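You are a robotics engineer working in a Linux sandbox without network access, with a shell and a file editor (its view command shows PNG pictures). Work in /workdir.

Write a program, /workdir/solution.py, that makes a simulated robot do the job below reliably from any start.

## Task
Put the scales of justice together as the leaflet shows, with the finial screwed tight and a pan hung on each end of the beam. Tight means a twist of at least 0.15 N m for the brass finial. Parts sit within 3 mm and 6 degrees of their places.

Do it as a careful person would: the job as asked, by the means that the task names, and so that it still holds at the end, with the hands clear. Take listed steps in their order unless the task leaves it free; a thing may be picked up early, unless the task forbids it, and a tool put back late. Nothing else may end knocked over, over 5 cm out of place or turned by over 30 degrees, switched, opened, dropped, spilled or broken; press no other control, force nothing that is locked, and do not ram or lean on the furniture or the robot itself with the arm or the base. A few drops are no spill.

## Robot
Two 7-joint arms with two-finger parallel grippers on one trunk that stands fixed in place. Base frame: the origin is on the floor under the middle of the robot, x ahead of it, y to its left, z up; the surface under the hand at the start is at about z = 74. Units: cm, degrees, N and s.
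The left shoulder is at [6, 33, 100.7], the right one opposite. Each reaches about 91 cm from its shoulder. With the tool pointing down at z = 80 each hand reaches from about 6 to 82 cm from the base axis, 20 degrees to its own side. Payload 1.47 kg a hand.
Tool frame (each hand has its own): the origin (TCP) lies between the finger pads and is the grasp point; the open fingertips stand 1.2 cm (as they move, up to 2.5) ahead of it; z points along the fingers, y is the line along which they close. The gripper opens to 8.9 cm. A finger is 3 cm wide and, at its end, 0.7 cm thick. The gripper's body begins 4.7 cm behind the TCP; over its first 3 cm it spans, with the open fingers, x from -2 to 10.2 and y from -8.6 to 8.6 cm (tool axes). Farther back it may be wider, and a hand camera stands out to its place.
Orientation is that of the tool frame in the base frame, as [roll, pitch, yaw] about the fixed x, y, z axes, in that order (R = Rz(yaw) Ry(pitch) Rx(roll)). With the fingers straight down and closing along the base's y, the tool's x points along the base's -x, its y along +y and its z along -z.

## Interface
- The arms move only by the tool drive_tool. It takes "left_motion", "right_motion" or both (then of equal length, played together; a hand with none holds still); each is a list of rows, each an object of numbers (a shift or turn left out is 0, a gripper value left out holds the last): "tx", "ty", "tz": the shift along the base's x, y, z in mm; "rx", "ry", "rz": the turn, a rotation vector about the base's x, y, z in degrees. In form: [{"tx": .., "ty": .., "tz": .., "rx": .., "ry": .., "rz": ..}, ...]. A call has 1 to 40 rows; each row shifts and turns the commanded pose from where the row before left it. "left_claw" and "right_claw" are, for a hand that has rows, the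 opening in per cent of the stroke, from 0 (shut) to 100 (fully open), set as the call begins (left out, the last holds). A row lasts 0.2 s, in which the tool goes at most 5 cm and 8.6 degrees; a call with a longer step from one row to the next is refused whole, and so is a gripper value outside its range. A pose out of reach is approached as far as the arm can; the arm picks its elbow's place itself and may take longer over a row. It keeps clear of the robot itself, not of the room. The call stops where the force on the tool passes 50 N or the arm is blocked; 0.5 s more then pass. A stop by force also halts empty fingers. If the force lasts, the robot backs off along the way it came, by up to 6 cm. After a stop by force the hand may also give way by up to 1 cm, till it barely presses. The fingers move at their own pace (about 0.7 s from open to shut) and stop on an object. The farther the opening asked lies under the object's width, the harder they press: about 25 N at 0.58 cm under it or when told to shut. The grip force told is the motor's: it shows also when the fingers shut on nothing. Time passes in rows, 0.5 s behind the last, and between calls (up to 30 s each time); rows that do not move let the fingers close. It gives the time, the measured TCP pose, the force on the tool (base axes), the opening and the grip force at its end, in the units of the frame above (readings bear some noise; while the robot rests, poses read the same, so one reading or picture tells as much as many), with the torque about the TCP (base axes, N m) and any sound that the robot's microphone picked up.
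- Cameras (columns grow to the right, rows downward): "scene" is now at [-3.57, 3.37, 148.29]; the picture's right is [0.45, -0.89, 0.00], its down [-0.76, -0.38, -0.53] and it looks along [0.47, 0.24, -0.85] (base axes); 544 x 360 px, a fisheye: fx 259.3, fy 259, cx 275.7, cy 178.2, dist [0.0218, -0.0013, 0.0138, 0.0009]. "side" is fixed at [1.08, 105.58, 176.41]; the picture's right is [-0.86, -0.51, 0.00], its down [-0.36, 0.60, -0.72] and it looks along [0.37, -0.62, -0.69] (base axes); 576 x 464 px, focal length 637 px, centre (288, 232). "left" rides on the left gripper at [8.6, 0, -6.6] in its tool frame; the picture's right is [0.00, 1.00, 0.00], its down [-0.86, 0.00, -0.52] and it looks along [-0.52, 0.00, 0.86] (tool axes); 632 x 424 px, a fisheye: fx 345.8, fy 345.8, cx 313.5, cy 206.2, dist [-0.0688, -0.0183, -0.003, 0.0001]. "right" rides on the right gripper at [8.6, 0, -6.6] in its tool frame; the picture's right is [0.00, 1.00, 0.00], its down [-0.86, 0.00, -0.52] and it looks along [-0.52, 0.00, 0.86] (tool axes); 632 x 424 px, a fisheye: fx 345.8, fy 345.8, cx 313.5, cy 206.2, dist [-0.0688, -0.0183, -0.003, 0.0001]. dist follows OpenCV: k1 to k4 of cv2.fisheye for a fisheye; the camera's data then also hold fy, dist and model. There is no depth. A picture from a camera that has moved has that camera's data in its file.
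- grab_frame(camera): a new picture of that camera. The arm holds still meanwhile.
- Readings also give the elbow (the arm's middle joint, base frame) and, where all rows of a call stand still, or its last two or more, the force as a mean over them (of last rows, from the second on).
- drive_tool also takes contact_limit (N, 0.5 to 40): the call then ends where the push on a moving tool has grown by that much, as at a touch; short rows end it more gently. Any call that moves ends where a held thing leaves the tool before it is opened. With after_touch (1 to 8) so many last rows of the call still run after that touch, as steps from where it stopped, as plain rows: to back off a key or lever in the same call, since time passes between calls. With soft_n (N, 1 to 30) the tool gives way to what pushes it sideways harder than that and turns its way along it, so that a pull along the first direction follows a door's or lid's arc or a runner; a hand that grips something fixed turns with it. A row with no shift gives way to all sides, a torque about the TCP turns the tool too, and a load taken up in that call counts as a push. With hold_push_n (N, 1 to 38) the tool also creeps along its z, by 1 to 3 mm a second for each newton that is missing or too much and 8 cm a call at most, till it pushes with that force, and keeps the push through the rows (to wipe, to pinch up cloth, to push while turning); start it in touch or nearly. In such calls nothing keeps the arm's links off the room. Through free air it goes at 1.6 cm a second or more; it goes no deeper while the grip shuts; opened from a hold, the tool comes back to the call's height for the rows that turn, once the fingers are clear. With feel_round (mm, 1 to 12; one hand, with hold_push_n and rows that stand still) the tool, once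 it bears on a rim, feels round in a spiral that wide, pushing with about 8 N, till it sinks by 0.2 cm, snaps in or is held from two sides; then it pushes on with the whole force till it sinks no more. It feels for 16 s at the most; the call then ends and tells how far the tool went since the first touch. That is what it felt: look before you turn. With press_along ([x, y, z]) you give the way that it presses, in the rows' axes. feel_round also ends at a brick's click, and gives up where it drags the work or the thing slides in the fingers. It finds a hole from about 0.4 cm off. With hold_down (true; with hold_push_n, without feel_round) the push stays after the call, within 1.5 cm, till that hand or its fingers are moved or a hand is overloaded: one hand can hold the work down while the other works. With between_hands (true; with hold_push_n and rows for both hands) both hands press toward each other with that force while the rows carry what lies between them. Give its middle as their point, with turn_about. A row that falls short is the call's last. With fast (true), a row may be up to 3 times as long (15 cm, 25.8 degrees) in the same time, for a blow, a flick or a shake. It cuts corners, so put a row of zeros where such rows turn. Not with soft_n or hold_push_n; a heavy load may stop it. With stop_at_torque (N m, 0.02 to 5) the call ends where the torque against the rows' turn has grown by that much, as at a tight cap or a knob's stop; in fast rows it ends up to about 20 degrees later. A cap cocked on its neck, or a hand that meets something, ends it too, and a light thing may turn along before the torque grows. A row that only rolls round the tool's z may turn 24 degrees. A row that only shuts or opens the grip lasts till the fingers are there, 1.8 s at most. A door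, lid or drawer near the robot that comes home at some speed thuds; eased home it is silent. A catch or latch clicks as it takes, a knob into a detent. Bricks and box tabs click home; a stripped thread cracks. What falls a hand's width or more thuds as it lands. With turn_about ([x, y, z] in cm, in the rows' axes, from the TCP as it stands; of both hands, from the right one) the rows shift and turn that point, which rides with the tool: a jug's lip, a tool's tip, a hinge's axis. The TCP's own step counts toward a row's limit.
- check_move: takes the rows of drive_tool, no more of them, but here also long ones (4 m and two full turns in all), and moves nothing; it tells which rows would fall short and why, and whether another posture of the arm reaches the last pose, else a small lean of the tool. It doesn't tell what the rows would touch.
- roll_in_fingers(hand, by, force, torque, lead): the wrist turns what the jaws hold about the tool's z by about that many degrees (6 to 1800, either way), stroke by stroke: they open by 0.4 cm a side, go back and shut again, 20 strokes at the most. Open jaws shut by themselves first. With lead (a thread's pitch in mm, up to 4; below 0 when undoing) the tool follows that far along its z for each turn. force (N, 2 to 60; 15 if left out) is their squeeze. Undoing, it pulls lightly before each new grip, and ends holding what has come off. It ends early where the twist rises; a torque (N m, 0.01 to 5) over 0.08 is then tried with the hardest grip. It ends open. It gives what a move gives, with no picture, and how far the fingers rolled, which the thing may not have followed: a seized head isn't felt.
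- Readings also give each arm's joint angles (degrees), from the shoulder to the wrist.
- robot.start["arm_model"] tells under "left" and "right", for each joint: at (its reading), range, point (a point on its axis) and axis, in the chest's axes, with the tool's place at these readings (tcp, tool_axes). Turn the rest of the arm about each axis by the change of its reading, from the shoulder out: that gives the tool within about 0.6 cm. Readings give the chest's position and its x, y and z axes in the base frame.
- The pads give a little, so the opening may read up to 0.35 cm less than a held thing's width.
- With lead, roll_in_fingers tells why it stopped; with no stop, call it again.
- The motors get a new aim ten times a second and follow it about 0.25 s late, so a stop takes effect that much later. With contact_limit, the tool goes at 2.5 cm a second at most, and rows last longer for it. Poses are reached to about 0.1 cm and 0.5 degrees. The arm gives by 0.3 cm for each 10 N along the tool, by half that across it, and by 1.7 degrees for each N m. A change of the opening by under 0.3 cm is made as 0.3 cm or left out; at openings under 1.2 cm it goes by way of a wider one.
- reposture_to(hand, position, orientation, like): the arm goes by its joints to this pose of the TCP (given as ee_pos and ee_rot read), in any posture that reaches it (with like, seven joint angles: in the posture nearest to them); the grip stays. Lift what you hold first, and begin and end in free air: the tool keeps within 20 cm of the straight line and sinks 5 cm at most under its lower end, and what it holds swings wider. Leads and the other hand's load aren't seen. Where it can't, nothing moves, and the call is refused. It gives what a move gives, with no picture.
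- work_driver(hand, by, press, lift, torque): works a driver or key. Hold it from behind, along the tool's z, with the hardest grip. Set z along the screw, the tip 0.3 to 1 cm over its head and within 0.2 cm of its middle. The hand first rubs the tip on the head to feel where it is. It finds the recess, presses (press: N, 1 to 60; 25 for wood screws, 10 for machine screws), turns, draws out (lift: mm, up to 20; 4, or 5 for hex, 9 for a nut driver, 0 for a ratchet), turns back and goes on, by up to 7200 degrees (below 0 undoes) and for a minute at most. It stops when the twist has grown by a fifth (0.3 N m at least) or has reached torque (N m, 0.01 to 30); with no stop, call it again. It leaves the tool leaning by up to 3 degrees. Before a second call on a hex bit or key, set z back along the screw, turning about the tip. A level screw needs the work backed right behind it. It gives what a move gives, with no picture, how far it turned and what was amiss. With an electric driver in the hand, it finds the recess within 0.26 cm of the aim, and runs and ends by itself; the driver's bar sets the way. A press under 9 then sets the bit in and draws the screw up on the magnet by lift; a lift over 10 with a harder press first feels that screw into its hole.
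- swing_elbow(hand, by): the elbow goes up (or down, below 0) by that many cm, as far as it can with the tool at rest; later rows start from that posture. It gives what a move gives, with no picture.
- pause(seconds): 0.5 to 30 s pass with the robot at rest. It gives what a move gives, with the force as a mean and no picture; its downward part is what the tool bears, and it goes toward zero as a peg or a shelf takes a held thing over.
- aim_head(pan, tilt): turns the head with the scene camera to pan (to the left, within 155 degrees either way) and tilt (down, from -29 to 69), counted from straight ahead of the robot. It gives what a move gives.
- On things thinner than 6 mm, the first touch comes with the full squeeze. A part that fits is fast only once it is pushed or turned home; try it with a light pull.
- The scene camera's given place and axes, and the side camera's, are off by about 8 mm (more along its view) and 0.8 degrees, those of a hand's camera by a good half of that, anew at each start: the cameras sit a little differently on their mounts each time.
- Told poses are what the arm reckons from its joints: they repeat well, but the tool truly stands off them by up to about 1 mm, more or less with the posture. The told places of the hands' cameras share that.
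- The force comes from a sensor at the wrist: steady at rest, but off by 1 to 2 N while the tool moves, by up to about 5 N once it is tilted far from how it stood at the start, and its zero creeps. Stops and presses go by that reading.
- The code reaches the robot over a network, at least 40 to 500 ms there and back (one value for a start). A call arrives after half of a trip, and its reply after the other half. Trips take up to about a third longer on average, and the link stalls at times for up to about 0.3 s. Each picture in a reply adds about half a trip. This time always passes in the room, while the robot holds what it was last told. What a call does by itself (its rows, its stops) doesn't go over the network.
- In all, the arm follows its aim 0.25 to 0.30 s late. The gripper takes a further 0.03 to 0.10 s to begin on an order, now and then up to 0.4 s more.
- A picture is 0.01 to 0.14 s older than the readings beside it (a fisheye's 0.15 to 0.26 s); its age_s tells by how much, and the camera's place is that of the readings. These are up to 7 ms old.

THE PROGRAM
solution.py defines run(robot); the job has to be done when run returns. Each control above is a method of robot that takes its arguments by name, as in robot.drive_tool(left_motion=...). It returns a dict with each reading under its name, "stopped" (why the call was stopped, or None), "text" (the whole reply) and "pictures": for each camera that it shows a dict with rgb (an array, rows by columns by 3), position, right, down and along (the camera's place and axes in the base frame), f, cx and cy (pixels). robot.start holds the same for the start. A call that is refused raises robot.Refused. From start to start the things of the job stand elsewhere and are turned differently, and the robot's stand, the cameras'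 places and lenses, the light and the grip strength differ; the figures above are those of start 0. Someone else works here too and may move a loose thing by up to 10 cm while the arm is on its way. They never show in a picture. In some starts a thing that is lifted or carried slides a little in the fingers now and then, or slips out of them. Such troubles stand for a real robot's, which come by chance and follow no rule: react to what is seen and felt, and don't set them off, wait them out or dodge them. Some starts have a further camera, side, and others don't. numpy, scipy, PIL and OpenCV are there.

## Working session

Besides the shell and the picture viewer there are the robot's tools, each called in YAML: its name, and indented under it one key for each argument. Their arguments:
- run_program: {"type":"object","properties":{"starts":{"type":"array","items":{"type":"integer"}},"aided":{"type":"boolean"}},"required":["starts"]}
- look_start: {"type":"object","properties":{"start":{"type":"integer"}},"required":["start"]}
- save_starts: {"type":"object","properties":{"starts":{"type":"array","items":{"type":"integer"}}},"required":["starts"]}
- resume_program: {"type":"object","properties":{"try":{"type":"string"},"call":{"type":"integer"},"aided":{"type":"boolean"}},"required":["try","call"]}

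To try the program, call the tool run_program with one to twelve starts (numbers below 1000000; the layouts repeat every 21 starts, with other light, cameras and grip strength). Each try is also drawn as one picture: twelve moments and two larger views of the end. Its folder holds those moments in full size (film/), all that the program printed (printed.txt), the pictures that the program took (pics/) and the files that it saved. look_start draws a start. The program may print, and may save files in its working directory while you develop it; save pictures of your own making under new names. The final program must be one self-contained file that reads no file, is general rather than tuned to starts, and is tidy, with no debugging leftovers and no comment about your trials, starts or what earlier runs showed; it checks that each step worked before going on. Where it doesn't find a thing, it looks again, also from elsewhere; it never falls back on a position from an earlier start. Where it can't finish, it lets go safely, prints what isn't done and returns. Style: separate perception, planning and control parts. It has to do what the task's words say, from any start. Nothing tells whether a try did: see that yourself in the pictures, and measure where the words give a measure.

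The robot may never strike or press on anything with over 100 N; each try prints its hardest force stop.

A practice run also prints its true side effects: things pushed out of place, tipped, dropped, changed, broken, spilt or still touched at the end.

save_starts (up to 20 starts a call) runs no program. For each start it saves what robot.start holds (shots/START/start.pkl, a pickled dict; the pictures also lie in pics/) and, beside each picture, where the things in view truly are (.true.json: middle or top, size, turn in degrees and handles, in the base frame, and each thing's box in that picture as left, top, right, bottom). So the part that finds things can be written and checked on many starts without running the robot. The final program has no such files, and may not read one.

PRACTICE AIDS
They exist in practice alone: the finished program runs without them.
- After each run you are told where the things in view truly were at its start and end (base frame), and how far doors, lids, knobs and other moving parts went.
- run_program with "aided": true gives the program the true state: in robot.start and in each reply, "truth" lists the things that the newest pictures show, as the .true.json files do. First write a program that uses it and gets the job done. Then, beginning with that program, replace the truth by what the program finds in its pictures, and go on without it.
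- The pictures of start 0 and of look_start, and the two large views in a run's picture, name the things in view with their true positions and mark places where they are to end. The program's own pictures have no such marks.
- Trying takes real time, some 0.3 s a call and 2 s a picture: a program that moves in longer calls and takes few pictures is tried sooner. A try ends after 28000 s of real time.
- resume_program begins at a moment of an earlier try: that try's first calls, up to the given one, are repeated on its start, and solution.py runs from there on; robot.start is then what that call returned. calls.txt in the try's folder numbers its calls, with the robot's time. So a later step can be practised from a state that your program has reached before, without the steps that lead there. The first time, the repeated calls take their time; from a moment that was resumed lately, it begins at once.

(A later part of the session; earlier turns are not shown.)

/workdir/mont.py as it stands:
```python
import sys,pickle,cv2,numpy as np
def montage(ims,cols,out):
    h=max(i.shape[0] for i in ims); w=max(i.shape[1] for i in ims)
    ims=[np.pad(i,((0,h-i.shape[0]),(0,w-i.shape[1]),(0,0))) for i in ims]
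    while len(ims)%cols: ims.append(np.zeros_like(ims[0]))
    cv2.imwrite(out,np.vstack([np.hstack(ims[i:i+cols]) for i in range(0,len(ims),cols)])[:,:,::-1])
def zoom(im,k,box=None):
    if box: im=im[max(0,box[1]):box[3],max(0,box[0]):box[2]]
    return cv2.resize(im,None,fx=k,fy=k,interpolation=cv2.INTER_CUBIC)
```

```bash
cd /workdir && cat src/h_control.py src/i_job.py
```

```text
# ---------------------------------------------------------------------------
# Control: moving the hands and reading them
# ---------------------------------------------------------------------------

ROW_TURN = 7.5           # degrees
MOST_ROWS = 40


def rows_along(path, step):
    """Rows that follow a path with a gentle start and end, none longer than step."""
    effort = [max(distance / step, angle / ROW_TURN, 1e-6) for distance, angle in map(apart, path, path[1:])]
    marks = np.r_[0, np.cumsum(effort)]
    if marks[-1] < 1:
        pace = np.ones(1)
    else:
        count = int(marks[-1]) + 3
        pace = np.minimum(np.minimum(np.arange(count), np.arange(count)[::-1]) + 1, 3)
    places = np.interp(np.cumsum(pace) / pace.sum() * marks[-1], marks, np.arange(len(path)))
    index = np.minimum(places.astype(int), len(path) - 2)
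    stops = [path[0]] + [between(path[i], path[i + 1], share) for i, share in zip(index, places - index)]
    return [dict(zip(("tx", "ty", "tz", "rx", "ry", "rz"), np.r_[10 * (b - a)[:3, 3], rotation_vector(a, b)].tolist()))
            for a, b in zip(stops, stops[1:])]


class Hands:
    """The robot's two hands, with their latest readings."""

    def __init__(self, robot):
        self.robot, self.readings = robot, robot.start

    def call(self, control, **arguments):
        try:
            reply = getattr(self.robot, control)(**arguments)
        except self.robot.Refused as refusal:
            raise Trouble(f"{control} was refused: {refusal}") from refusal
        if "left_ee_pos" in reply:
            self.readings = reply
        return reply

    def tool(self, hand):
        R = Rotation.from_euler("xyz", self.readings[hand + "_ee_rot"], degrees=True).as_matrix()
        return pose(R, self.readings[hand + "_ee_pos"])

    def joints(self, hand):
        return np.array(self.readings[hand + "_joint angles"])

    def opening(self, hand):
        return float(np.clip(self.readings[hand + "_grip_width"], 0, FULL_OPENING))

    def drive(self, hand, rows, **options):
        """Play rows; gives the reason if they were stopped."""
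        for first in range(0, len(rows), MOST_ROWS):
            stopped = self.call("drive_tool", **{hand + "_motion": rows[first:first + MOST_ROWS]}, **options)["stopped"]
            if stopped:
                return stopped
        return None

    def follow(self, hand, path, step=3.5, **options):
        return self.drive(hand, rows_along(np.vstack([[self.tool(hand)], path]), step), **options)

    def straight(self, hand, goal, step=2.0, **options):
        return self.follow(hand, goal[None], step, **options)

    def settle(self, hand, goal, tolerance=0.05):
        """Go to a nearby pose and take out what error is left."""
        for _ in range(3):
            distance, angle = apart(self.tool(hand), goal)
            if distance < tolerance and angle < 0.5 or self.straight(hand, goal, 1.0):
                break

    def reposture(self, hand, goal, joints):
        self.call("reposture_to", hand=hand, position=goal[:3, 3].tolist(), like=joints.tolist(),
                  orientation=Rotation.from_matrix(goal[:3, :3]).as_euler("xyz", degrees=True).tolist())

    def open(self, hand, opening):
        self.drive(hand, [{}], **{hand + "_claw": float(min(100, 100 * opening / FULL_OPENING))})

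    def feel(self, hand):
        """Press down lightly and feel round in a spiral till the held part sinks."""
        self.drive(hand, [{}], hold_push_n=4, feel_round=4, press_along=[0, 0, -1])

    def screw(self, hand, torque, lead):
        """Roll what lies between the fingers clockwise; tells whether the twist rose."""
        return bool(self.call("roll_in_fingers", hand=hand, by=1800, force=15, torque=torque, lead=lead)["stopped"])

    def try_twist(self, hand, torque):
        """Grip and turn clockwise by a few degrees, up to a torque; gives the twist that was felt."""
        self.open(hand, 0)
        rest = self.readings[hand + "_wrist_torque"][2]
        self.drive(hand, [{"rz": -0.3}] * 20, stop_at_torque=torque)
        return self.readings[hand + "_wrist_torque"][2] - rest

    def pause(self, seconds):
        self.call("pause", seconds=seconds)

    def picture(self, hand):
        self.pause(0.5)
        return self.call("grab_frame", camera=hand)["pictures"][hand]


# ---------------------------------------------------------------------------
# Control: the steps of the job
# ---------------------------------------------------------------------------

PARKS = {"left": hand_down((44, 52, 108)), "right": hand_down((44, -52, 108))}
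LOOKOUTS = [
    {"left": [((58, 40, 103), 0, 35), ((58, 24, 103), 90, 15), ((58, 32, 103), -90, 15)],
     "right": [((58, -8, 103), 0, 35), ((58, -6, 103), -70, 12), ((58, -6, 103), 110, 15)]},
    {"left": [((44, 48, 104), 20, 15), ((64, 50, 103), 60, 25), ((62, 16, 103), 0, 30), ((42, 16, 104), -60, 10)],
     "right": [((44, -26, 104), -20, 15), ((64, -28, 103), -60, 25), ((64, 2, 103), 50, 25), ((42, -2, 104), 60, 10)]},
]
SEATED = 0.25            # the most that a part may stay over its seat
FEELER = 3.0             # N, the touch that ends a careful move
TIGHT = 0.15             # N m
TWIST = 0.24             # N m, well over tight and well under what turns the plinth on the table
THREAD_LEAD = 0.8        # mm


class Job:
    def __init__(self, robot):
        self.hands, self.planner, self.scene = Hands(robot), Planner(robot.start), Scene()
        self.hand = None         # the working hand; the other one is parked
        self.grasp = None        # how it holds a part, as last measured
        self.tight = False
        self.surveys = 0

    # Getting about

    @property
    def tool(self):
        return self.hands.tool(self.hand)

    def space(self, *without):
        things = [thing for thing in self.scene.parts + [self.scene.leaflet] if thing and thing not in without]
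        return Space(things, self.scene.calibration.table)

    def start(self):
        for self.hand in HANDS:
            self.hands.straight(self.hand, shift(z=max(PARKS[self.hand][2, 3] - self.tool[2, 3], 0.5)) @ self.tool)
            self.straighten()
        self.hand = None

    def straighten(self):
        """Bring the arm to its park by its joints, in its plainest posture."""
        park = PARKS[self.hand]
        self.hands.reposture(self.hand, park, self.planner.arms[self.hand].postures(park[None])[0][0])

    def twisted(self):
        plain = self.planner.arms[self.hand].postures(self.tool[None])[0][0]
        return np.abs(plain - self.hands.joints(self.hand)).max() > 25

    def park(self):
        self.travel(PARKS[self.hand])
        if self.twisted():
            self.straighten()
        self.hand = None

    def use(self, hand, opening):
        if self.hand and (self.hand != hand or self.twisted()):
            self.park()
        self.hand = hand
        if abs(self.hands.opening(hand) - opening) > 0.3:
            self.hands.open(hand, opening)

    def travel(self, goal):
        held = self.scene.held
        load = apply(inv(self.grasp.tool), SHAPES[held.kind].cloud) if held else np.zeros((0, 3))
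        path = self.planner.route(self.hand, self.hands.joints(self.hand), self.tool, goal,
                                  self.hands.opening(self.hand), load, self.space())
        if path is None:
            raise Trouble(f"there is no clear way for the {self.hand} hand")
        self.arrive(self.hands.follow(self.hand, path), goal)

    def creep(self, goal, step=0.5):
        """A straight move that ends at a touch."""
        self.arrive(self.hands.straight(self.hand, goal, step, contact_limit=2 * FEELER), goal)

    def arrive(self, stopped, goal):
        self.check_hold()
        distance, angle = apart(self.tool, goal)
        if distance > 0.5 or angle > 3:
            raise Trouble(f"the {self.hand} hand stayed {distance:.1f} cm and {angle:.0f} degrees short ({stopped})")

    def check_hold(self):
        held = self.scene.held
        if held and self.hands.opening(self.hand) < max(self.grasp.width - 0.7, 0.15):
            self.scene.held = None
            self.scene.fallen.add(held.kind)
            raise Trouble(f"the {held.kind} has left the fingers")

    # Looking

    def view(self):
        picture = self.hands.picture(self.hand)
        return View(self.hand, picture, self.scene.calibration, self.tool, self.hands.opening(self.hand))

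    def look(self):
        """Take a picture and bring the scene and the grasp up to date."""
        view, held = self.view(), self.scene.held
        self.check_hold()
        if held:
            held.pose = self.tool @ inv(self.grasp.tool)
            if not self.scene.locate_held(view):
                raise Trouble(f"the {held.kind} is not seen in the fingers as it should be")
            self.grasp = self.grasp._replace(tool=inv(held.pose) @ self.tool)
        self.scene.update(view)
        return view

    def look_at_plinth(self):
        view = self.look()
        if not self.scene.locate_plinth(view):
            raise Trouble("the plinth is not where it was")
        return view

    def survey(self):
        """Look the whole table over, from other places each time."""
        lookouts, views = LOOKOUTS[self.surveys % len(LOOKOUTS)], []
        self.surveys += 1
        for hand in sorted(HANDS, key=lambda hand: hand != self.hand):
            self.use(hand, FULL_OPENING)
            for lookout in lookouts[hand]:
                self.travel(hand_down(*lookout))
                views.append(self.view())
        self.scene.survey(views)
        if self.scene.missing:
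            raise Trouble("not found: " + ", ".join(self.scene.missing))

    # Taking and leaving

    def pick(self, thing, move):
        opening = move.grasp.width + PLAY
        self.use(move.hand, opening)
        self.travel(move.tool @ shift(z=-HOVER))
        view = self.look()
        if thing not in self.scene.parts or not self.scene.locate(thing, view):
            raise Trouble(f"the {thing.kind} is not where it was")
        _, tool = nearest_hold(thing.kind, [table_site(thing.pose)], move.grasp, move.tool)
        distance, angle = apart(tool, move.tool)
        approach = line(tool @ shift(z=-HOVER), tool)
        if distance > 1 or angle > 8 or self.space(thing).hand_gap(approach, opening).min() < 0:
            raise Trouble(f"the {thing.kind} has to be taken another way")
        self.hands.straight(self.hand, tool @ shift(z=1 - HOVER))
        self.creep(tool)
        self.hands.settle(self.hand, tool, 0.1)
        self.hands.open(self.hand, 0)
        if abs(self.hands.opening(self.hand) - move.grasp.width + 0.05) > 0.35:
            self.let_go(opening)
            raise Trouble(f"the fingers did not close on the {thing.kind} as planned")
        self.scene.parts.remove(thing)
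        self.scene.held, self.grasp = thing, move.grasp

    def let_go(self, opening):
        self.hands.open(self.hand, opening)
        self.hands.straight(self.hand, self.tool @ shift(z=-HOVER), 1.5)

    def lower(self, goal):
        """Go down till the held part bears; gives how far it then is over its goal."""
        self.hands.straight(self.hand, shift(z=-0.25) @ goal, 0.25, contact_limit=FEELER)
        self.check_hold()
        return self.tool[2, 3] - goal[2, 3]

    def leave(self, site):
        """Let the held part go, which now rests at a site on the table."""
        thing, self.scene.held = self.scene.held, None
        thing.pose = site.pose
        self.scene.parts.append(thing)
        self.let_go(self.grasp.width + PLAY)

    def put_down(self, sites):
        kind = self.scene.held.kind
        placing = self.planner.placing(self.hand, kind, self.grasp, sites, self.space())
        if placing is None:
            raise Trouble(f"there is no place to put the {kind} down")
        site, goal = placing
        self.travel(shift(*site.way[0]) @ goal)
        self.look()
        if not self.space().admits(kind, site, 1.0):
            raise Trouble(f"the place for the {kind} is no longer free")
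        _, goal = nearest_hold(kind, [site], self.grasp, goal)
        self.hands.straight(self.hand, shift(z=1.5) @ goal)
        if self.lower(goal) > 0.6:
            raise Trouble(f"the {kind} did not come down on the table")
        self.leave(site)

    def drag(self, thing, suits):
        """Bring a thing that is out of easy reach nearer, by as little as will do."""
        move = self.planner.drag(thing, thing.cloud, self.space(thing), suits)
        if move is None:
            raise Trouble(f"the {thing.kind} is out of reach")
        self.pick(thing, move)
        _, goal = nearest_hold(thing.kind, [move.site], move.grasp, move.site.pose @ inv(thing.pose) @ self.tool)
        raised = shift(z=0.4 if thing.kind == "plinth" else 0.05)
        self.hands.follow(self.hand, raised @ np.array([self.tool, goal]), 0.8)
        if thing.kind == "plinth":
            self.lower(goal)
        self.leave(move.site)
        view = self.look()
        if thing in self.scene.parts:
            self.scene.locate(thing, view)

    # Mounting

    def free_seats(self, kind, *without):
        plinth = self.scene.plinth
        return [site for site in seats(plinth, kind) if self.space(plinth, *without).admits(kind, site, 0.8)]

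    def line_up(self):
        """Bring the held part along the way to a seat, steering by sight; gives the seat and the tool's goal."""
        kind = self.scene.held.kind
        placing = self.planner.placing(self.hand, kind, self.grasp, self.free_seats(kind), self.space())
        if placing is None:
            raise Trouble(f"the {kind} cannot be brought to its seat as it is held")
        site, goal = placing
        self.travel(shift(*site.way[0]) @ goal)
        stations = list(range(len(site.way))) + [-1] * 3
        for count, station in enumerate(stations[1:], 1):
            self.look_at_plinth()
            before, (site, goal) = goal, nearest_hold(kind, seats(self.scene.plinth, kind), self.grasp, goal)
            distance, angle = apart(before, goal)
            if distance > 1.2 or angle > 12:
                self.creep(shift(*site.way[0] - site.way[stations[count - 1]]) @ self.tool)
                return None
            if distance > 0.3:
                self.creep(shift(*site.way[stations[count - 1]]) @ goal)
            self.creep(shift(*site.way[station]) @ goal)
            self.hands.settle(self.hand, shift(*site.way[station]) @ goal)
            if count >= len(site.way) and distance < 0.08:
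                break
        return site, goal

    def insert(self, goal):
        """Slide the held part home, feeling for the hole where it catches."""
        over = self.lower(goal)
        for _ in range(4):
            if over < SEATED:
                break
            self.hands.feel(self.hand)
            self.check_hold()
            before, over = over, self.tool[2, 3] - goal[2, 3]
            if before - over < 0.15:
                break
        return abs(over) < 2 * SEATED and over < SEATED

    def mount(self):
        kind = self.scene.held.kind
        for _ in range(5):
            lined_up = self.line_up()
            if lined_up is None:
                continue
            site, goal = lined_up
            if self.insert(goal):
                break
            print(f"the {kind} did not go home, trying again")
            self.hands.straight(self.hand, shift(z=goal[2, 3] + site.way[-1][2] + 0.5 - self.tool[2, 3]) @ self.tool, 1.0)
            self.hands.straight(self.hand, shift(*site.way[0]) @ goal, 1.0)
        else:
            raise Trouble(f"the {kind} would not go to its seat")
        self.scene.held = None
        self.scene.mounted.append((kind, inv(self.scene.plinth.pose) @ site.pose))
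        self.let_go(self.grasp.width + PLAY)
        self.check_seat(len(self.scene.mounted) - 1)

    def check_seat(self, index):
        kind = self.scene.mounted[index][0]
        deviation = self.scene.deviation(index, [self.look_at_plinth()])
        if deviation is None:
            raise Trouble(f"the {kind} is not seen at its seat")
        distance, angle = apart(deviation, np.eye(4))
        print(f"the {kind} sits {10 * distance:.1f} mm and {angle:.1f} degrees from its place")

    def bring(self, kind):
        """Carry out one pick and place that brings a part of this kind to its seat, or nearer to that."""
        things = [thing for thing in self.scene.parts if thing.kind == kind]
        moves = [(self.planner.choose(thing, self.free_seats(kind, thing), self.space(thing)), thing) for thing in things]
        moves = [(move, thing) for move, thing in moves if move]
        if not moves:
            thing = things[0]
            return self.drag(thing, lambda slide: self.planner.ease(kind, [table_site(slide @ thing.pose)], self.space(thing)) < 2)
        move, thing = min(moves, key=lambda pair: pair[0].cost)
        self.pick(thing, move)
        return self.mount() if move.site.mounts else self.put_down([move.site])

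    def tighten(self):
        index = PARTS[1:].index("finial")
        opening = 2 * FINIAL_RADIUS + PLAY

        def grip():
            return finial_grip(self.scene.plinth.pose @ self.scene.mounted[index][1])

        choice = self.planner.upright_hand(grip(), opening, self.space())
        if choice is None:
            raise Trouble("no hand can stand upright over the finial")
        hand, tool = choice
        self.use(hand, opening)
        self.travel(shift(z=3) @ tool)
        self.look_at_plinth()
        if np.linalg.norm(grip() - tool[:3, 3]) > 1:
            raise Trouble("the finial is not where it was")
        tool = pose(tool[:3, :3], grip())
        self.hands.straight(hand, shift(z=2.8) @ tool)
        self.creep(tool)
        self.hands.settle(hand, tool)
        for _ in range(4):
            if self.hands.screw(hand, TWIST, THREAD_LEAD):
                break
        felt = self.hands.try_twist(hand, 1.2 * TIGHT)
        self.hands.open(hand, opening)
        self.hands.straight(hand, shift(z=3) @ self.tool)
        self.scene.mounted[index] = ("finial", shift(z=STEP_TOP + COLUMN_HEIGHT + BEAM_HEIGHT))
        print(f"the finial bears a twist of {felt:.2f} N m")
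        self.check_seat(index)
        if felt < TIGHT:
            raise Trouble("the finial is not tight")
        self.tight = True

    # The whole job

    def undone(self):
        steps = ["column", "beam", "finial", "tightening", "pan", "pan"]
        return steps[len(self.scene.mounted) + self.tight:]

    def step(self):
        scene = self.scene
        if scene.held:
            self.put_down(self.planner.spare_sites(scene.held.kind, self.space()))
        elif scene.missing:
            self.survey()
        elif not scene.mounted and not self.planner.workable(scene.plinth, self.space(*scene.parts), 6):
            plinth, bare = scene.plinth, self.space(*scene.parts)
            self.drag(plinth, lambda slide: self.planner.workable(Thing("plinth", slide @ plinth.pose), bare, 3))
        elif self.undone()[0] == "tightening":
            self.tighten()
        else:
            self.bring(self.undone()[0])

    def work(self):
        self.start()
        troubles = 0
        while self.undone() and troubles < 8:
            try:
                self.step()
            except Trouble as trouble:
                print(trouble)
                troubles += 1
        self.park()
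        print("Not done: " + ", ".join(self.undone()) if self.undone() else "The scales are put together.")


def run(robot):
    Job(robot).work()
```

```bash
cd /workdir && cat log.py dev.py; cat t.py | head -50; ls runs | tail -20; cat runs/018_start32/out.txt | cut -c1-220 | head -150
```

```text
# ---- development logging ----
import sys,pickle,time,os,traceback
np.set_printoptions(precision=2,suppress=True,linewidth=200)
def _snap(job):
    sc=job.scene
    return dict(parts=[(p.kind,p.pose) for p in sc.parts],mounted=list(sc.mounted),held=sc.held and (sc.held.kind,sc.held.pose),leaflet=sc.leaflet and sc.leaflet.pose,
      cal=(sc.calibration.mean.copy(),sc.calibration.information.copy(),sc.calibrated),fallen=set(sc.fallen),grasp=job.grasp and tuple(job.grasp),tight=job.tight,hand=job.hand)
_call=Hands.call
def _logged(self,control,**a):
    self.n=getattr(self,'n',0)+1
    try: r=_call(self,control,**a)
    except Trouble as e: print('   #%d REFUSED'%self.n,e); raise
    if control in('pause','grab_frame'): return r
    h=a.get('hand') or ('left' if 'left_motion' in a else 'right')
    o={k:(len(v) if k.endswith('motion') else np.round(v,1).tolist() if k!='hand' else v) for k,v in a.items() if k not in('like','orientation')}
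    extra=' | '.join(l for l in r['text'].split('\n') if l and not l.startswith(('left_','right_','chest','head','time_s','truth','[','{')))[:400] if (r['stopped'] or control!='drive_tool' or 'feel_round' in a) else ''
    print('   #%d t=%.0f %s %s -> p%s r%s F%s T%s w%.2f J%s %s'%(self.n,r['time_s'],control[:5],o,r[h+'_ee_pos'],r[h+'_ee_rot'],r[h+'_contact_force'],r[h+'_wrist_torque'][2],r[h+'_grip_width'],np.round(r[h+'_joint angles']).astype(int).tolist(),extra),flush=True)
    return r
Hands.call=_logged
_picture=Hands.picture
def _pic(self,hand):
    self.last_picture=_picture(self,hand); return self.last_picture
Hands.picture=_pic
_view=Job.view
def _v(self):
    v=_view(self); self.nv=getattr(self,'nv',0)+1
    p=dict(self.hands.last_picture); p['rgb']=cv2.imencode('.png',np.ascontiguousarray(p['rgb']))[1]
    pickle.dump(dict(picture=p,hand=self.hand,tool=self.tool,opening=self.hands.opening(self.hand),state=_snap(self),truth=self.hands.readings.get('truth'),call=self.hands.n),open('view%03d.pkl'%self.nv,'wb'))
    print('  view',self.nv,'call',self.hands.n); return v
Job.view=_v
def _wrap(cls,name,fmt):
    f=getattr(cls,name)
    def g(self,*a,**k):
        t=time.time(); r=f(self,*a,**k); print('  %s (%.1fs) %s'%(name,time.time()-t,fmt(self,a,r)),flush=True); return r
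    setattr(cls,name,g)
def _p(T): return '%s yaw %.1f lean %.1f'%(T[:3,3],heading(T),lean(T))
_wrap(Scene,'survey',lambda s,a,r:'; '.join(p.kind+' '+_p(p.pose) for p in s.parts+[s.leaflet] if p)+' cal %s'%s.calibration.mean)
_wrap(Scene,'_confirm',lambda s,a,r:'%s %s %s fit %.2f'%(a[0].kind,r,_p(a[0].pose),_FIT[0]))
_wrap(Scene,'locate_held',lambda s,a,r:'%s %s in tool %s fit %.2f'%(r,_p(s.held.pose),(inv(a[0].tool)@s.held.pose)[:3,3],_FIT[0]))
_wrap(Scene,'deviation',lambda s,a,r:'%s %s fit %.2f'%(s.mounted[a[0]][0],r is not None and _p(r),_FIT[0]))
_mv=lambda s,a,r: r and '%s cost %.1f %s w%.2f tool %s tilt %.0f -> %s %s'%(a[0].kind,r.cost,r.hand,r.grasp.width,r.tool[:3,3],180-lean(r.tool),'seat' if r.site.mounts else 'table',_p(r.site.pose))
_wrap(Planner,'choose',_mv); _wrap(Planner,'drag',_mv)
_wrap(Planner,'route',lambda s,a,r:'to %s: %s'%(a[3][:3,3],r is not None and len(r)))
_FIT=[0]; _adjust=adjust
def adjust(bodies,*a,**k):
    _adjust(bodies,*a,**k); _FIT[0]=bodies[0].fit
_print=print
def run(robot):
    real=sys.stdout; sys.stdout=open('out.txt','w')
    try: Job(robot).work()
    except Exception: print(traceback.format_exc())
    sys.stdout.close(); sys.stdout=real
    print(''.join(l for l in open('out.txt') if not l.startswith('  ')))
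import pickle,glob,json,time,sys
for f in sorted(glob.glob('/workdir/src/*.py')): exec(compile(open(f).read(),f,'exec'))
sys.path.insert(0,'/workdir')
from mont import *
np.set_printoptions(precision=3,suppress=True,linewidth=170)
def overlay(view,pieces,box=True,size=620,screens=(),camera=None):
    cam=view.pose if camera is None else camera; pts=[];found=[]
    hands=[view.fingers]
    for i,p in enumerate(pieces):
        t=Trace(view,cam,p,[(s,T) for j,(s,_,T) in enumerate(pieces) if j!=i]+list(screens)+(hands if p[1]!='dark' else []),2)
        if len(t.pixels)==0: continue
        o,w=t.offsets(np.zeros(2),1.7); pts.append(t.pixels); found.append((t.pixels+t.normals*o[:,None])[w>0])
    if not pts: return view.rgb
    pts=np.vstack(pts); found=np.vstack(found)
    lo=np.maximum(pts.min(0)-10,0).astype(int); hi=np.minimum(pts.max(0)+10,view.size).astype(int)
    if not box: lo=np.zeros(2,int); hi=view.size
    k=min(8,size/max(hi-lo)); im=zoom(view.rgb,k,(*lo,*hi))
    for P,c in ((found,(0,255,0)),(pts,(255,0,0))):
        for a in P: cv2.circle(im,tuple(((a-lo+.5)*k-.5).round().astype(int).tolist()),1,c,-1)
    return im
NAMES={'marble plinth':'plinth','reeded column':'column','balance beam':'beam','hanging pan':'pan','brass finial':'finial'}
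def report(sc,truth):
    for t in truth:
        if t['name'] not in NAMES: print('  ',t); continue
        k=NAMES[t['name']]; c=[p for p in sc.parts if p.kind==k]
        if not c: print('  MISSING',k); continue
        p=min(c,key=lambda p:np.linalg.norm(p.middle-t['centre']))
        yaw=heading(p.pose) if k!='finial' else np.degrees(np.arctan2(p.pose[1,2],p.pose[0,2]))
        print('  ',k,(p.middle-t['centre']).round(2),round((yaw-t['yaw']+90)%180-90,1) if k!='column' else '',round(getattr(p,'fit',0),2),end=';')
    print()
from dev import *
for s in (34,37,32):
    L=pickle.load(open(f'runs/016_start{s}/log.pkl','rb'))
    sc=Scene(); V=[View(p['cam'],p,sc.calibration,*p['hands'][p['cam']]) for p in L]
    sc.survey(V)
    truth={json.dumps(t):t for p in L for t in p['truth']}.values()
    for k in range(3):
        sc.calibration.information=Calibration().information
        sc._calibrate(sc.parts,V); print(sc.calibration.mean)
    report(sc,truth)
    for v in V:
        out=[]
        for t in sc.parts:
            b=t.on_table(); adjust([b],[v],screens_of(sc.others(t)),(6,3,2,2))
            if b.support>40: out.append((t.kind,(apply(b.motion,t.middle)-t.middle)[:2].round(2).tolist()))
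        print(v.hand,out)
015_start21
015_start22
015_start23
015_start24
015_start25
015_start26
015_start27
015_start28
015_start29
015_start30
015_start31
016_start32
016_start33
016_start34
016_start35
016_start36
016_start37
017_start32
018_start32
019_start32
   #1 t=2 drive {'left_motion': 6} -> p[45.03, 28.69, 108.02] r[180.0, 0.0, 180.0] F[0.0, -0.2, -0.3] T0.0 w8.89 J[74, -32, -51, 114, -24, 87, -151] 
   #2 t=5 repos {'hand': 'left', 'position': [44.0, 52.0, 108.0]} -> p[44.02, 52.04, 107.98] r[-179.9, 0.0, 0.1] F[0.1, -0.1, 0.1] T0.0 w8.89 J[-26, -10, 0, 110, 0, 81, -26] 
   #3 t=7 drive {'right_motion': 6} -> p[42.44, -18.32, 107.97] r[180.0, 0.0, -180.0] F[-0.1, 0.0, 0.3] T0.0 w8.89 J[81, -27, -47, 115, -19, 85, -140] 
   #4 t=10 repos {'hand': 'right', 'position': [44.0, -52.0, 108.0]} -> p[43.98, -52.02, 108.0] r[179.9, -0.1, 0.0] F[-0.1, 0.0, 0.4] T0.0 w8.89 J[-25, -11, -2, 110, 0, 81, -26] 
  route (0.0s) to [ 58.  40. 103.]: 19
   #5 t=12 drive {'left_motion': 8} -> p[57.98, 40.0, 102.96] r[179.9, -35.1, 0.0] F[-0.3, 0.1, -0.5] T0.03 w8.89 J[-16, -12, 7, 134, 16, 24, -21] 
  view 1 call 7
  route (0.0s) to [ 58.  24. 103.]: 36
   #8 t=18 drive {'left_motion': 16} -> p[58.05, 23.96, 103.02] r[179.9, -14.9, 90.2] F[0.2, 0.0, 0.2] T0.02 w8.89 J[-1, 14, 20, 91, -19, 82, 112] 
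  view 2 call 10
  route (0.1s) to [ 58.  32. 103.]: 56
   #11 t=25 drive {'left_motion': 27} -> p[57.99, 32.0, 103.03] r[179.9, -14.8, -89.9] F[0.2, 0.0, 0.0] T-0.02 w8.89 J[-35, 10, 33, 97, 10, 76, -95] 
  view 3 call 13
  route (0.0s) to [ 44.  52. 108.]: 24
   #14 t=30 drive {'left_motion': 15} -> p[43.93, 52.01, 107.96] r[-179.9, -0.1, -0.1] F[0.3, -0.3, 0.0] T0.0 w8.89 J[-46, -11, 18, 110, 3, 81, -30] 
  route (0.0s) to [ 58.  -8. 103.]: 42
   #15 t=34 drive {'right_motion': 17} -> p[57.99, -7.96, 102.99] r[-179.6, -35.0, -0.4] F[0.7, -0.2, 1.7] T0.03 w8.89 J[0, 0, 30, 119, -30, 34, 51] 
  view 4 call 17
  route (0.0s) to [ 58.  -6. 103.]: 17
   #18 t=39 drive {'right_motion': 13} -> p[57.97, -6.01, 103.01] r[179.8, -12.1, -69.5] F[-0.6, 0.1, -0.3] T0.02 w8.89 J[12, 27, 28, 74, -24, 87, 110] 
  view 5 call 20
  route (0.1s) to [ 58.  -6. 103.]: 54
   #21 t=46 drive {'right_motion': 27} -> p[58.14, -6.04, 102.94] r[-179.9, -14.9, 109.9] F[0.9, -0.3, 1.2] T0.03 w8.89 J[-23, 36, 65, 80, -18, 79, -71] 
  view 6 call 23
  _confirm (0.2s) plinth True [64.33 18.38 73.96] yaw 158.4 lean 0.0 fit 0.79
  _confirm (0.3s) pan True [73.53 30.83 73.96] yaw 97.2 lean 0.0 fit 0.91
  _confirm (0.3s) pan True [79.27  4.11 73.96] yaw 84.4 lean 0.0 fit 0.94
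  _confirm (0.1s) column True [43.64 28.64 73.96] yaw -0.0 lean 0.0 fit 0.91
  _confirm (0.2s) beam True [ 63.48 -17.85  73.94] yaw 32.3 lean 0.0 fit 0.85
  _confirm (0.1s) finial True [73.18 40.86 75.19] yaw 89.5 lean 90.0 fit 0.86
  survey (8.4s) plinth [64.33 18.38 73.96] yaw 158.4 lean 0.0; pan [73.53 30.83 73.96] yaw 97.2 lean 0.0; pan [79.27  4.11 73.96] yaw 84.4 lean 0.0; column [43.64 28.64 73.96] yaw -0.0 lean 0.0; beam [ 63.48 -17.85  73.9
  drag (13.6s) plinth cost 0.1 left w1.00 tool [64.33 18.38 87.95] tilt 0 -> table [64.33 18.38 73.96] yaw 133.4 lean 0.0
  route (0.1s) to [ 44. -52. 108.]: 44
   #24 t=76 drive {'right_motion': 18} -> p[43.93, -52.06, 107.97] r[179.8, -0.1, -0.2] F[-0.1, -0.3, 0.3] T0.01 w8.89 J[-65, -13, 34, 110, 7, 81, -33] 
   #25 t=78 repos {'hand': 'right', 'position': [44.0, -52.0, 108.0]} -> p[44.04, -52.06, 107.99] r[179.7, 0.0, -0.2] F[-0.5, -0.4, 0.2] T0.0 w8.89 J[-26, -10, -1, 110, 0, 81, -26] 
   #26 t=80 drive {'left_motion': 1, 'left_claw': 27.0} -> p[44.01, 52.03, 107.99] r[-179.9, -0.2, -0.1] F[0.2, -0.2, -0.1] T0.0 w2.37 J[-46, -11, 18, 110, 3, 81, -30] 
  route (0.0s) to [64.33 18.38 95.95]: 38
   #27 t=83 drive {'left_motion': 15} -> p[64.27, 18.43, 95.83] r[-179.8, 0.0, 68.5] F[0.2, 0.2, 0.1] T0.0 w2.37 J[-9, 29, 31, 83, -16, 72, 92] 
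  view 7 call 29
  _confirm (0.0s) plinth True [64.33 18.39 73.96] yaw 158.5 lean 0.0 fit 0.83
   #30 t=86 drive {'left_motion': 1} -> p[64.4, 18.3, 95.02] r[-179.9, 0.0, 68.3] F[0.1, -0.5, 0.1] T0.0 w2.37 J[-9, 30, 31, 84, -16, 71, 92] 
   #31 t=90 drive {'left_motion': 17, 'contact_limit': 6.0} -> p[64.37, 18.48, 87.99] r[179.8, -0.3, 68.9] F[-0.2, 0.2, 0.0] T0.0 w2.37 J[-10, 33, 31, 91, -19, 61, 95] 
   #32 t=91 drive {'left_motion': 1} -> p[64.32, 18.34, 87.87] r[-179.8, 0.1, 68.4] F[0.1, -0.1, 0.0] T0.0 w2.37 J[-10, 34, 31, 90, -19, 62, 94] 
   #33 t=92 drive {'left_motion': 1, 'left_claw': 0.0} -> p[64.32, 18.4, 87.91] r[180.0, 0.2, 68.4] F[-1.9, 0.8, 0.1] T0.02 w0.99 J[-10, 34, 31, 90, -19, 61, 94] 
   #34 t=94 drive {'left_motion': 6} -> p[64.34, 18.35, 88.04] r[179.8, 0.2, 43.4] F[-0.2, 0.0, -8.1] T0.0 w0.99 J[-13, 34, 35, 90, -21, 62, 70] 
   #35 t=95 drive {'left_motion': 4, 'contact_limit': 3.0} -> p[64.37, 18.46, 87.92] r[-179.8, 0.1, 43.5] F[-0.3, 1.6, 0.0] T0.01 w0.99 J[-13, 35, 34, 90, -21, 62, 70] 
   #36 t=96 drive {'left_motion': 1, 'left_claw': 27.0} -> p[64.4, 18.42, 88.04] r[-179.8, 0.0, 43.5] F[-0.3, -0.1, 0.3] T0.0 w2.37 J[-13, 35, 34, 90, -21, 62, 70] 
   #37 t=99 drive {'left_motion': 8} -> p[64.36, 18.39, 95.95] r[-179.8, 0.1, 43.5] F[0.0, 0.0, -0.1] T0.0 w2.37 J[-12, 31, 35, 82, -18, 73, 68] 
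  view 8 call 39
  _confirm (0.0s) plinth True [64.42 18.47 73.96] yaw 134.3 lean 0.0 fit 0.84
  drag (2.5s) plinth cost 0.1 left w1.00 tool [64.42 18.47 87.95] tilt 0 -> table [61.42 18.47 73.96] yaw 134.3 lean 0.0
  route (0.0s) to [ 44.  52. 108.]: 37
   #40 t=109 drive {'left_motion': 15} -> p[43.96, 52.09, 108.02] r[179.8, -0.4, 0.0] F[-0.2, 0.2, -0.1] T0.0 w2.37 J[-48, -11, 19, 110, 4, 81, -30] 
  route (0.0s) to [64.42 18.47 95.95]: 38
   #41 t=112 drive {'left_motion': 15} -> p[64.46, 18.42, 95.95] r[-179.9, 0.3, 44.1] F[0.1, 0.2, 0.0] T0.0 w2.37 J[-10, 30, 32, 82, -16, 73, 68] 
  view 9 call 43
  _confirm (0.0s) plinth True [64.42 18.46 73.96] yaw 134.3 lean 0.0 fit 0.85
   #44 t=115 drive {'left_motion': 1} -> p[64.39, 18.48, 94.93] r[179.9, -0.2, 44.5] F[0.1, 0.2, 0.2] T0.0 w2.37 J[-12, 30, 35, 84, -18, 71, 69] 
   #45 t=119 drive {'left_motion': 16, 'contact_limit': 6.0} -> p[64.38, 18.44, 87.91] r[179.9, -0.1, 44.5] F[0.0, 0.2, 0.0] T0.0 w2.37 J[-11, 34, 32, 90, -20, 61, 71] 
   #46 t=120 drive {'left_motion': 1, 'left_claw': 0.0} -> p[64.36, 18.43, 87.92] r[-179.8, 0.0, 44.5] F[-0.2, -0.5, -0.1] T-0.01 w0.99 J[-11, 34, 32, 90, -20, 62, 71] 
   #47 t=122 drive {'left_motion': 7} -> p[61.46, 18.51, 88.06] r[-179.7, 0.2, 44.1] F[0.0, -0.1, -7.9] T0.0 w0.99 J[-13, 29, 33, 98, -18, 59, 70] 
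   #48 t=123 drive {'left_motion': 4, 'contact_limit': 3.0} -> p[61.46, 18.53, 87.92] r[179.6, -0.2, 44.6] F[0.8, 0.8, -5.1] T-0.06 w0.99 J[-14, 28, 33, 99, -18, 58, 71] 
   #49 t=125 drive {'left_motion': 1, 'left_claw': 27.0} -> p[61.47, 18.53, 87.94] r[179.6, -0.2, 44.6] F[0.1, 0.2, -0.1] T-0.01 w2.37 J[-14, 28, 33, 99, -18, 58, 71] 
   #50 t=128 drive {'left_motion': 8} -> p[61.31, 18.47, 96.03] r[179.6, -0.2, 44.6] F[-0.1, 0.3, -0.3] T0.0 w2.37 J[-14, 23, 34, 92, -14, 68, 68] 
  view 10 call 52
  _confirm (0.0s) plinth True [61.52 18.57 73.96] yaw 134.1 lean 0.0 fit 0.85
  choose (1.3s) column cost 4.2 left w3.20 tool [43.64 28.64 85.43] tilt 0 -> seat [61.52 18.57 76.96] yaw 134.1 lean 0.0
  route (0.0s) to [ 44.  52. 108.]: 37
   #53 t=137 drive {'left_motion': 15} -> p[43.97, 51.99, 108.0] r[179.9, -0.1, -0.2] F[0.3, -0.1, -0.2] T0.0 w2.37 J[-46, -11, 17, 110, 3, 81, -30] 
   #54 t=138 drive {'left_motion': 1, 'left_claw': 51.7} -> p[43.99, 51.98, 108.0] r[180.0, 0.0, -0.1] F[0.4, 0.0, -0.5] T0.0 w4.55 J[-46, -11, 17, 110, 3, 81, -30] 
  route (0.0s) to [43.64 28.64 93.43]: 26
   #55 t=141 drive {'left_motion': 11} -> p[43.63, 28.6, 93.41] r[-179.8, -0.2, -0.1] F[-0.1, 0.1, 0.2] T0.02 w4.55 J[-32, -19, 36, 138, 13, 58, -4] 
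  view 11 call 57
  _confirm (0.0s) column True [43.73 28.58 73.96] yaw -0.0 lean 0.0 fit 0.86
   #58 t=143 drive {'left_motion': 1} -> p[43.74, 28.65, 92.37] r[-180.0, 0.3, -0.1] F[-0.1, 0.2, -0.2] T0.0 w4.55 J[-32, -18, 36, 139, 12, 56, -4] 
   #59 t=147 drive {'left_motion': 16, 'contact_limit': 6.0} -> p[43.79, 28.48, 85.39] r[-180.0, 0.2, -0.1] F[0.0, 0.0, 0.1] T0.01 w4.55 J[-32, -8, 40, 144, 8, 42, 1] 
   #60 t=148 drive {'left_motion': 1} -> p[43.69, 28.56, 85.45] r[-179.8, -0.3, 0.4] F[0.0, -0.1, 0.2] T0.01 w4.55 J[-32, -9, 40, 145, 8, 42, 1] 
   #61 t=149 drive {'left_motion': 1} -> p[43.79, 28.63, 85.47] r[179.5, 0.0, -0.1] F[0.0, 0.0, -0.2] T0.0 w4.55 J[-32, -9, 39, 145, 9, 42, 0] 
   #62 t=150 drive {'left_motion': 1} -> p[43.69, 28.55, 85.35] r[-180.0, 0.2, -0.1] F[0.0, 0.2, 0.1] T0.01 w4.55 J[-32, -9, 39, 145, 8, 42, 0] 
   #63 t=151 drive {'left_motion': 1, 'left_claw': 0.0} -> p[43.65, 28.55, 85.34] r[-179.9, -0.2, -0.1] F[0.2, 0.5, 0.1] T0.0 w3.17 J[-32, -9, 39, 145, 8, 42, 0] 
  route (0.1s) to [ 61.52  18.57 103.83]: 30
   #64 t=154 drive {'left_motion': 14} -> p[61.59, 18.61, 103.79] r[-179.8, 0.3, -46.0] F[-0.2, 0.2, -3.7] T0.01 w3.17 J[-14, 24, 38, 79, -15, 82, -22] 
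  view 12 call 66
  locate_held (0.2s) True [61.66 18.59 92.59] yaw -45.9 lean 0.4 in tool [ 0.15 -0.   11.22] fit 0.92
  _confirm (0.0s) plinth True [61.54 18.54 73.96] yaw 134.0 lean 0.0 fit 0.88
   #67 t=158 drive {'left_motion': 6, 'contact_limit': 6.0} -> p[61.43, 18.64, 102.07] r[-180.0, -0.2, -46.0] F[0.1, 0.0, -4.1] T0.01 w3.17 J[-17, 23, 41, 83, -15, 79, -22] 
  view 13 call 69
  locate_held (0.2s) True [61.55 18.5  90.88] yaw -46.0 lean 0.2 in tool [ 0.13  0.   11.19] fit 0.93
  _confirm (0.0s) plinth True [61.56 18.57 73.94] yaw 134.1 lean 0.0 fit 0.90
   #70 t=161 drive {'left_motion': 1, 'contact_limit': 6.0} -> p[61.42, 18.63, 101.94] r[-180.0, -0.1, -46.0] F[0.1, 0.2, -3.8] T0.0 w3.17 J[-17, 23, 41, 84, -15, 78, -22] 
   #71 t=162 drive {'left_motion': 1} -> p[61.53, 18.69, 102.03] r[-180.0, -0.2, -46.0] F[-0.1, 0.3, -3.7] T0.01 w3.17 J[-17, 24, 41, 83, -15, 79, -22] 
   #72 t=163 drive {'left_motion': 1} -> p[61.5, 18.79, 101.94] r[-179.8, 0.4, -45.4] F[-0.2, 0.1, -3.7] T0.01 w3.17 J[-17, 24, 40, 83, -16, 79, -21] 
   #73 t=163 drive {'left_motion': 1} -> p[61.45, 18.63, 102.05] r[180.0, -0.2, -46.0] F[0.1, 0.3, -3.7] T0.01 w3.17 J[-17, 24, 41, 83, -15, 79, -22] 
   #74 t=172 drive {'left_motion': 40, 'contact_limit': 3.0} -> p[61.42, 18.61, 92.23] r[180.0, -0.1, -45.9] F[0.0, 0.4, -3.7] T0.01 w3.17 J[-17, 26, 38, 96, -18, 64, -20] 
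   #75 t=176 drive {'left_motion': 19, 'contact_limit': 3.0} -> p[61.47, 18.59, 88.32] r[179.9, -0.1, -46.0] F[-0.1, 0.4, -2.0] T0.01 w3.12 J[-16, 29, 37, 98, -20, 59, -19] left joints allow a turn about the tool's z of:
   #76 t=177 drive {'left_motion': 1, 'left_claw': 51.7} -> p[61.48, 18.59, 88.34] r[179.9, -0.1, -46.0] F[0.1, 0.2, 0.1] T0.01 w4.60 J[-16, 29, 37, 98, -20, 59, -19] 
   #77 t=180 drive {'left_motion': 8} -> p[61.43, 18.58, 96.3] r[179.9, -0.1, -46.0] F[0.2, 0.3, 0.2] T0.0 w4.60 J[-16, 24, 38, 91, -16, 70, -21] 
  view 14 call 79
  _confirm (0.1s) plinth True [61.53 18.53 74.02] yaw 134.0 lean 0.0 fit 0.83
  deviation (0.0s) column [ 0.01 -0.    0.08] yaw 0.0 lean 0.3 fit 0.86
the column sits 0.8 mm and 0.3 degrees from its place
  choose (1.0s) beam cost 8.9 right w1.95 tool [ 63.48 -17.85  76.64] tilt 0 -> table [50.   -4.   73.94] yaw 0.0 lean 0.0
  route (0.0s) to [ 44.  52. 108.]: 37
   #80 t=186 drive {'left_motion': 15} -> p[43.95, 52.0, 108.03] r[179.6, 0.0, 0.0] F[0.0, 0.0, -0.2] T0.0 w4.60 J[-42, -11, 14, 110, 3, 81, -29] 
   #81 t=188 drive {'right_motion': 1, 'right_claw': 37.6} -> p[44.02, -52.03, 108.0] r[179.7, 0.0, -0.2] F[-0.6, -0.4, 0.3] T0.0 w3.41 J[-26, -11, 0, 110, 0, 81, -26] 
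  route (0.0s) to [ 63.48 -17.85  84.64]: 43
   #82 t=192 drive {'right_motion': 18} -> p[63.49, -17.77, 84.59] r[180.0, 0.1, 32.3] F[0.1, -0.5, 1.4] T0.0 w3.41 J[2, 32, 16, 95, -10, 55, -11] 
  view 15 call 84
  _confirm (0.0s) beam True [ 63.55 -17.82  73.94] yaw 32.3 lean 0.0 fit 0.80
   #85 t=195 drive {'right_motion': 1} -> p[63.61, -17.81, 83.67] r[179.9, 0.0, 32.3] F[-0.4, -0.5, 1.2] T0.01 w3.41 J[2, 33, 16, 95, -10, 54, -11] 
   #86 t=199 drive {'right_motion': 17, 'contact_limit': 6.0} -> p[63.57, -17.86, 76.49] r[179.9, -0.3, 32.3] F[-0.4, -0.5, 0.8] T0.0 w3.41 J[3, 40, 14, 97, -12, 45, -10] 
   #87 t=200 drive {'right_motion': 1} -> p[63.57, -17.83, 76.69] r[180.0, 0.2, 32.3] F[-0.2, -0.5, 0.6] T0.0 w3.41 J[3, 40, 14, 96, -12, 46, -10] 
   #88 t=201 drive {'right_motion': 1, 'right_claw': 0.0} -> p[63.57, -17.83, 76.7] r[180.0, 0.2, 32.3] F[-0.2, -0.2, 0.5] T0.01 w2.00 J[3, 40, 14, 96, -12, 46, -10] 
  route (0.1s) to [50.   -4.   79.14]: 29
   #89 t=204 drive {'right_motion': 14} -> p[49.99, -3.95, 79.16] r[-179.9, 0.0, 0.4] F[-0.4, -0.9, -1.5] T0.0 w2.00 J[18, 26, 16, 115, -11, 41, 41] 
  view 16 call 91
  locate_held (0.2s) True [50.01 -4.01 76.6 ] yaw -179.7 lean 0.4 in tool [0.02 0.07 2.58] fit 0.81
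   #92 t=207 drive {'right_motion': 1} -> p[49.99, -3.9, 77.98] r[-179.9, 0.0, -0.2] F[-0.4, -0.2, -1.4] T0.0 w2.00 J[18, 27, 16, 115, -11, 39, 42] 
   #93 t=209 drive {'right_motion': 9, 'contact_limit': 3.0} -> p[50.01, -3.93, 76.71] r[179.9, 0.4, -0.2] F[-0.9, -0.8, 1.7] T0.0 w2.00 J[19, 29, 15, 114, -12, 38, 42] right joints allow a turn about the tool's z of: [1
   #94 t=210 drive {'right_motion': 1, 'right_claw': 37.6} -> p[50.01, -3.93, 76.71] r[179.9, 0.4, -0.2] F[-0.1, -0.4, 0.5] T0.0 w3.35 J[19, 29, 15, 114, -12, 38, 42] 
   #95 t=212 drive {'right_motion': 8} -> p[50.08, -3.98, 84.75] r[179.9, 0.4, -0.2] F[-0.5, -0.2, 0.2] T0.0 w3.35 J[17, 20, 18, 112, -8, 49, 39] 
  choose (0.2s) beam cost 4.9 left w1.95 tool [50.   -4.   76.64] tilt 0 -> seat [61.53 18.53 88.02] yaw 134.0 lean 0.0
  route (0.1s) to [ 44. -52. 108.]: 51
   #96 t=218 drive {'right_motion': 21} -> p[43.97, -51.93, 107.94] r[-179.8, 0.3, 0.3] F[-0.6, -0.1, 0.5] T0.0 w3.35 J[-14, -10, -11, 110, -2, 81, -25] 
   #97 t=219 drive {'left_motion': 1, 'left_claw': 37.6} -> p[43.97, 52.0, 108.04] r[179.7, 0.0, -0.1] F[-0.1, 0.0, 0.2] T0.0 w3.28 J[-42, -11, 14, 109, 3, 81, -29] 
  route (0.1s) to [50.   -4.   84.64]: 57
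   #98 t=224 drive {'left_motion': 23} -> p[50.01, -3.99, 84.58] r[-179.8, 0.2, 0.0] F[-0.2, -0.2, 0.4] T0.0 w3.28 J[10, 33, 35, 100, -22, 55, 54] 
  view 17 call 100
  _confirm (0.0s) beam True [50.   -3.94 73.94] yaw -0.3 lean 0.0 fit 0.81
   #101 t=226 drive {'left_motion': 1} -> p[50.0, -3.89, 83.61] r[179.7, -0.1, 0.0] F[-0.1, -0.2, 0.1] T0.01 w3.28 J[10, 33, 35, 101, -23, 53, 55] 
   #102 t=230 drive {'left_motion': 16, 'contact_limit': 6.0} -> p[49.96, -3.88, 76.6] r[-179.8, 0.1, -0.5] F[0.0, -0.1, 0.3] T0.01 w3.28 J[12, 40, 32, 102, -28, 46, 58] 
   #103 t=231 drive {'left_motion': 1, 'left_claw': 0.0} -> p[50.01, -3.99, 76.62] r[-179.8, 0.1, -0.5] F[-0.6, 0.5, 2.2] T-0.02 w2.00 J[12, 41, 32, 101, -28, 47, 58] 
  route (0.1s) to [61.53 18.53 95.12]: 34
   #104 t=235 drive {'left_motion': 15} -> p[61.5, 18.59, 95.07] r[-180.0, -0.1, -46.1] F[-0.6, 0.3, -1.7] T-0.01 w2.00 J[-20, 26, 43, 92, -19, 69, -19] 
  view 18 call 106
  locate_held (0.2s) True [61.51 18.63 92.58] yaw 134.0 lean 0.1 in tool [-0.03 -0.02  2.54] fit 0.81
  _confirm (0.1s) plinth True [61.51 18.55 73.99] yaw 134.1 lean 0.0 fit 0.87
   #107 t=239 drive {'left_motion': 6, 'contact_limit': 6.0} -> p[61.54, 18.55, 93.4] r[179.9, -0.1, -46.1] F[-0.1, -0.2, -1.3] T0.01 w2.00 J[-20, 27, 43, 94, -20, 66, -19] 
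  view 19 call 109
  locate_held (0.2s) True [61.53 18.56 90.82] yaw 134.0 lean 0.1 in tool [-0.01 -0.01  2.53] fit 0.79
  _confirm (0.1s) plinth True [61.5  18.56 73.99] yaw 134.0 lean 0.0 fit 0.86
   #110 t=242 drive {'left_motion': 1, 'contact_limit': 6.0} -> p[61.54, 18.55, 93.36] r[179.9, -0.1, -46.1] F[-0.3, -0.2, -1.5] T0.0 w2.00 J[-20, 27, 43, 94, -20, 66, -19] 
   #111 t=243 drive {'left_motion': 15, 'contact_limit': 3.0} -> p[61.49, 18.55, 92.89] r[179.9, -0.1, -46.1] F[-0.1, 0.1, -1.4] T0.0 w2.00 J[-20, 27, 42, 94, -20, 66, -19] left joints allow a turn about the tool's z of:
   #112 t=256 drive {'left_motion': 1, 'hold_push_n': 4, 'feel_round': 4, 'press_along': [0, 0, -1]} -> p[61.51, 18.54, 90.64] r[180.0, 0.0, -47.1] F[0.2, -0.9, 0.5] T0.01 w2.00 J[-19, 29, 41, 96, -21, 63, -19] left join
   #113 t=258 drive {'left_motion': 1, 'left_claw': 37.6} -> p[61.51, 18.54, 90.63] r[180.0, 0.0, -47.1] F[-0.3, -0.3, 0.3] T0.0 w3.35 J[-19, 29, 41, 96, -21, 63, -19] 
   #114 t=260 drive {'left_motion': 8} -> p[61.53, 18.56, 98.64] r[180.0, 0.0, -47.1] F[0.1, -0.1, 0.0] T0.0 w3.35 J[-19, 25, 42, 88, -17, 74, -22] 
  view 20 call 116
  _confirm (0.1s) plinth True [61.56 18.53 74.07] yaw 133.0 lean 0.0 fit 0.78
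  deviation (0.0s) beam [0.  0.  0.1] yaw -0.1 lean 0.3 fit 0.82
  _confirm (0.1s) plinth True [61.57 18.53 74.09] yaw 133.1 lean 0.0 fit 0.78
```

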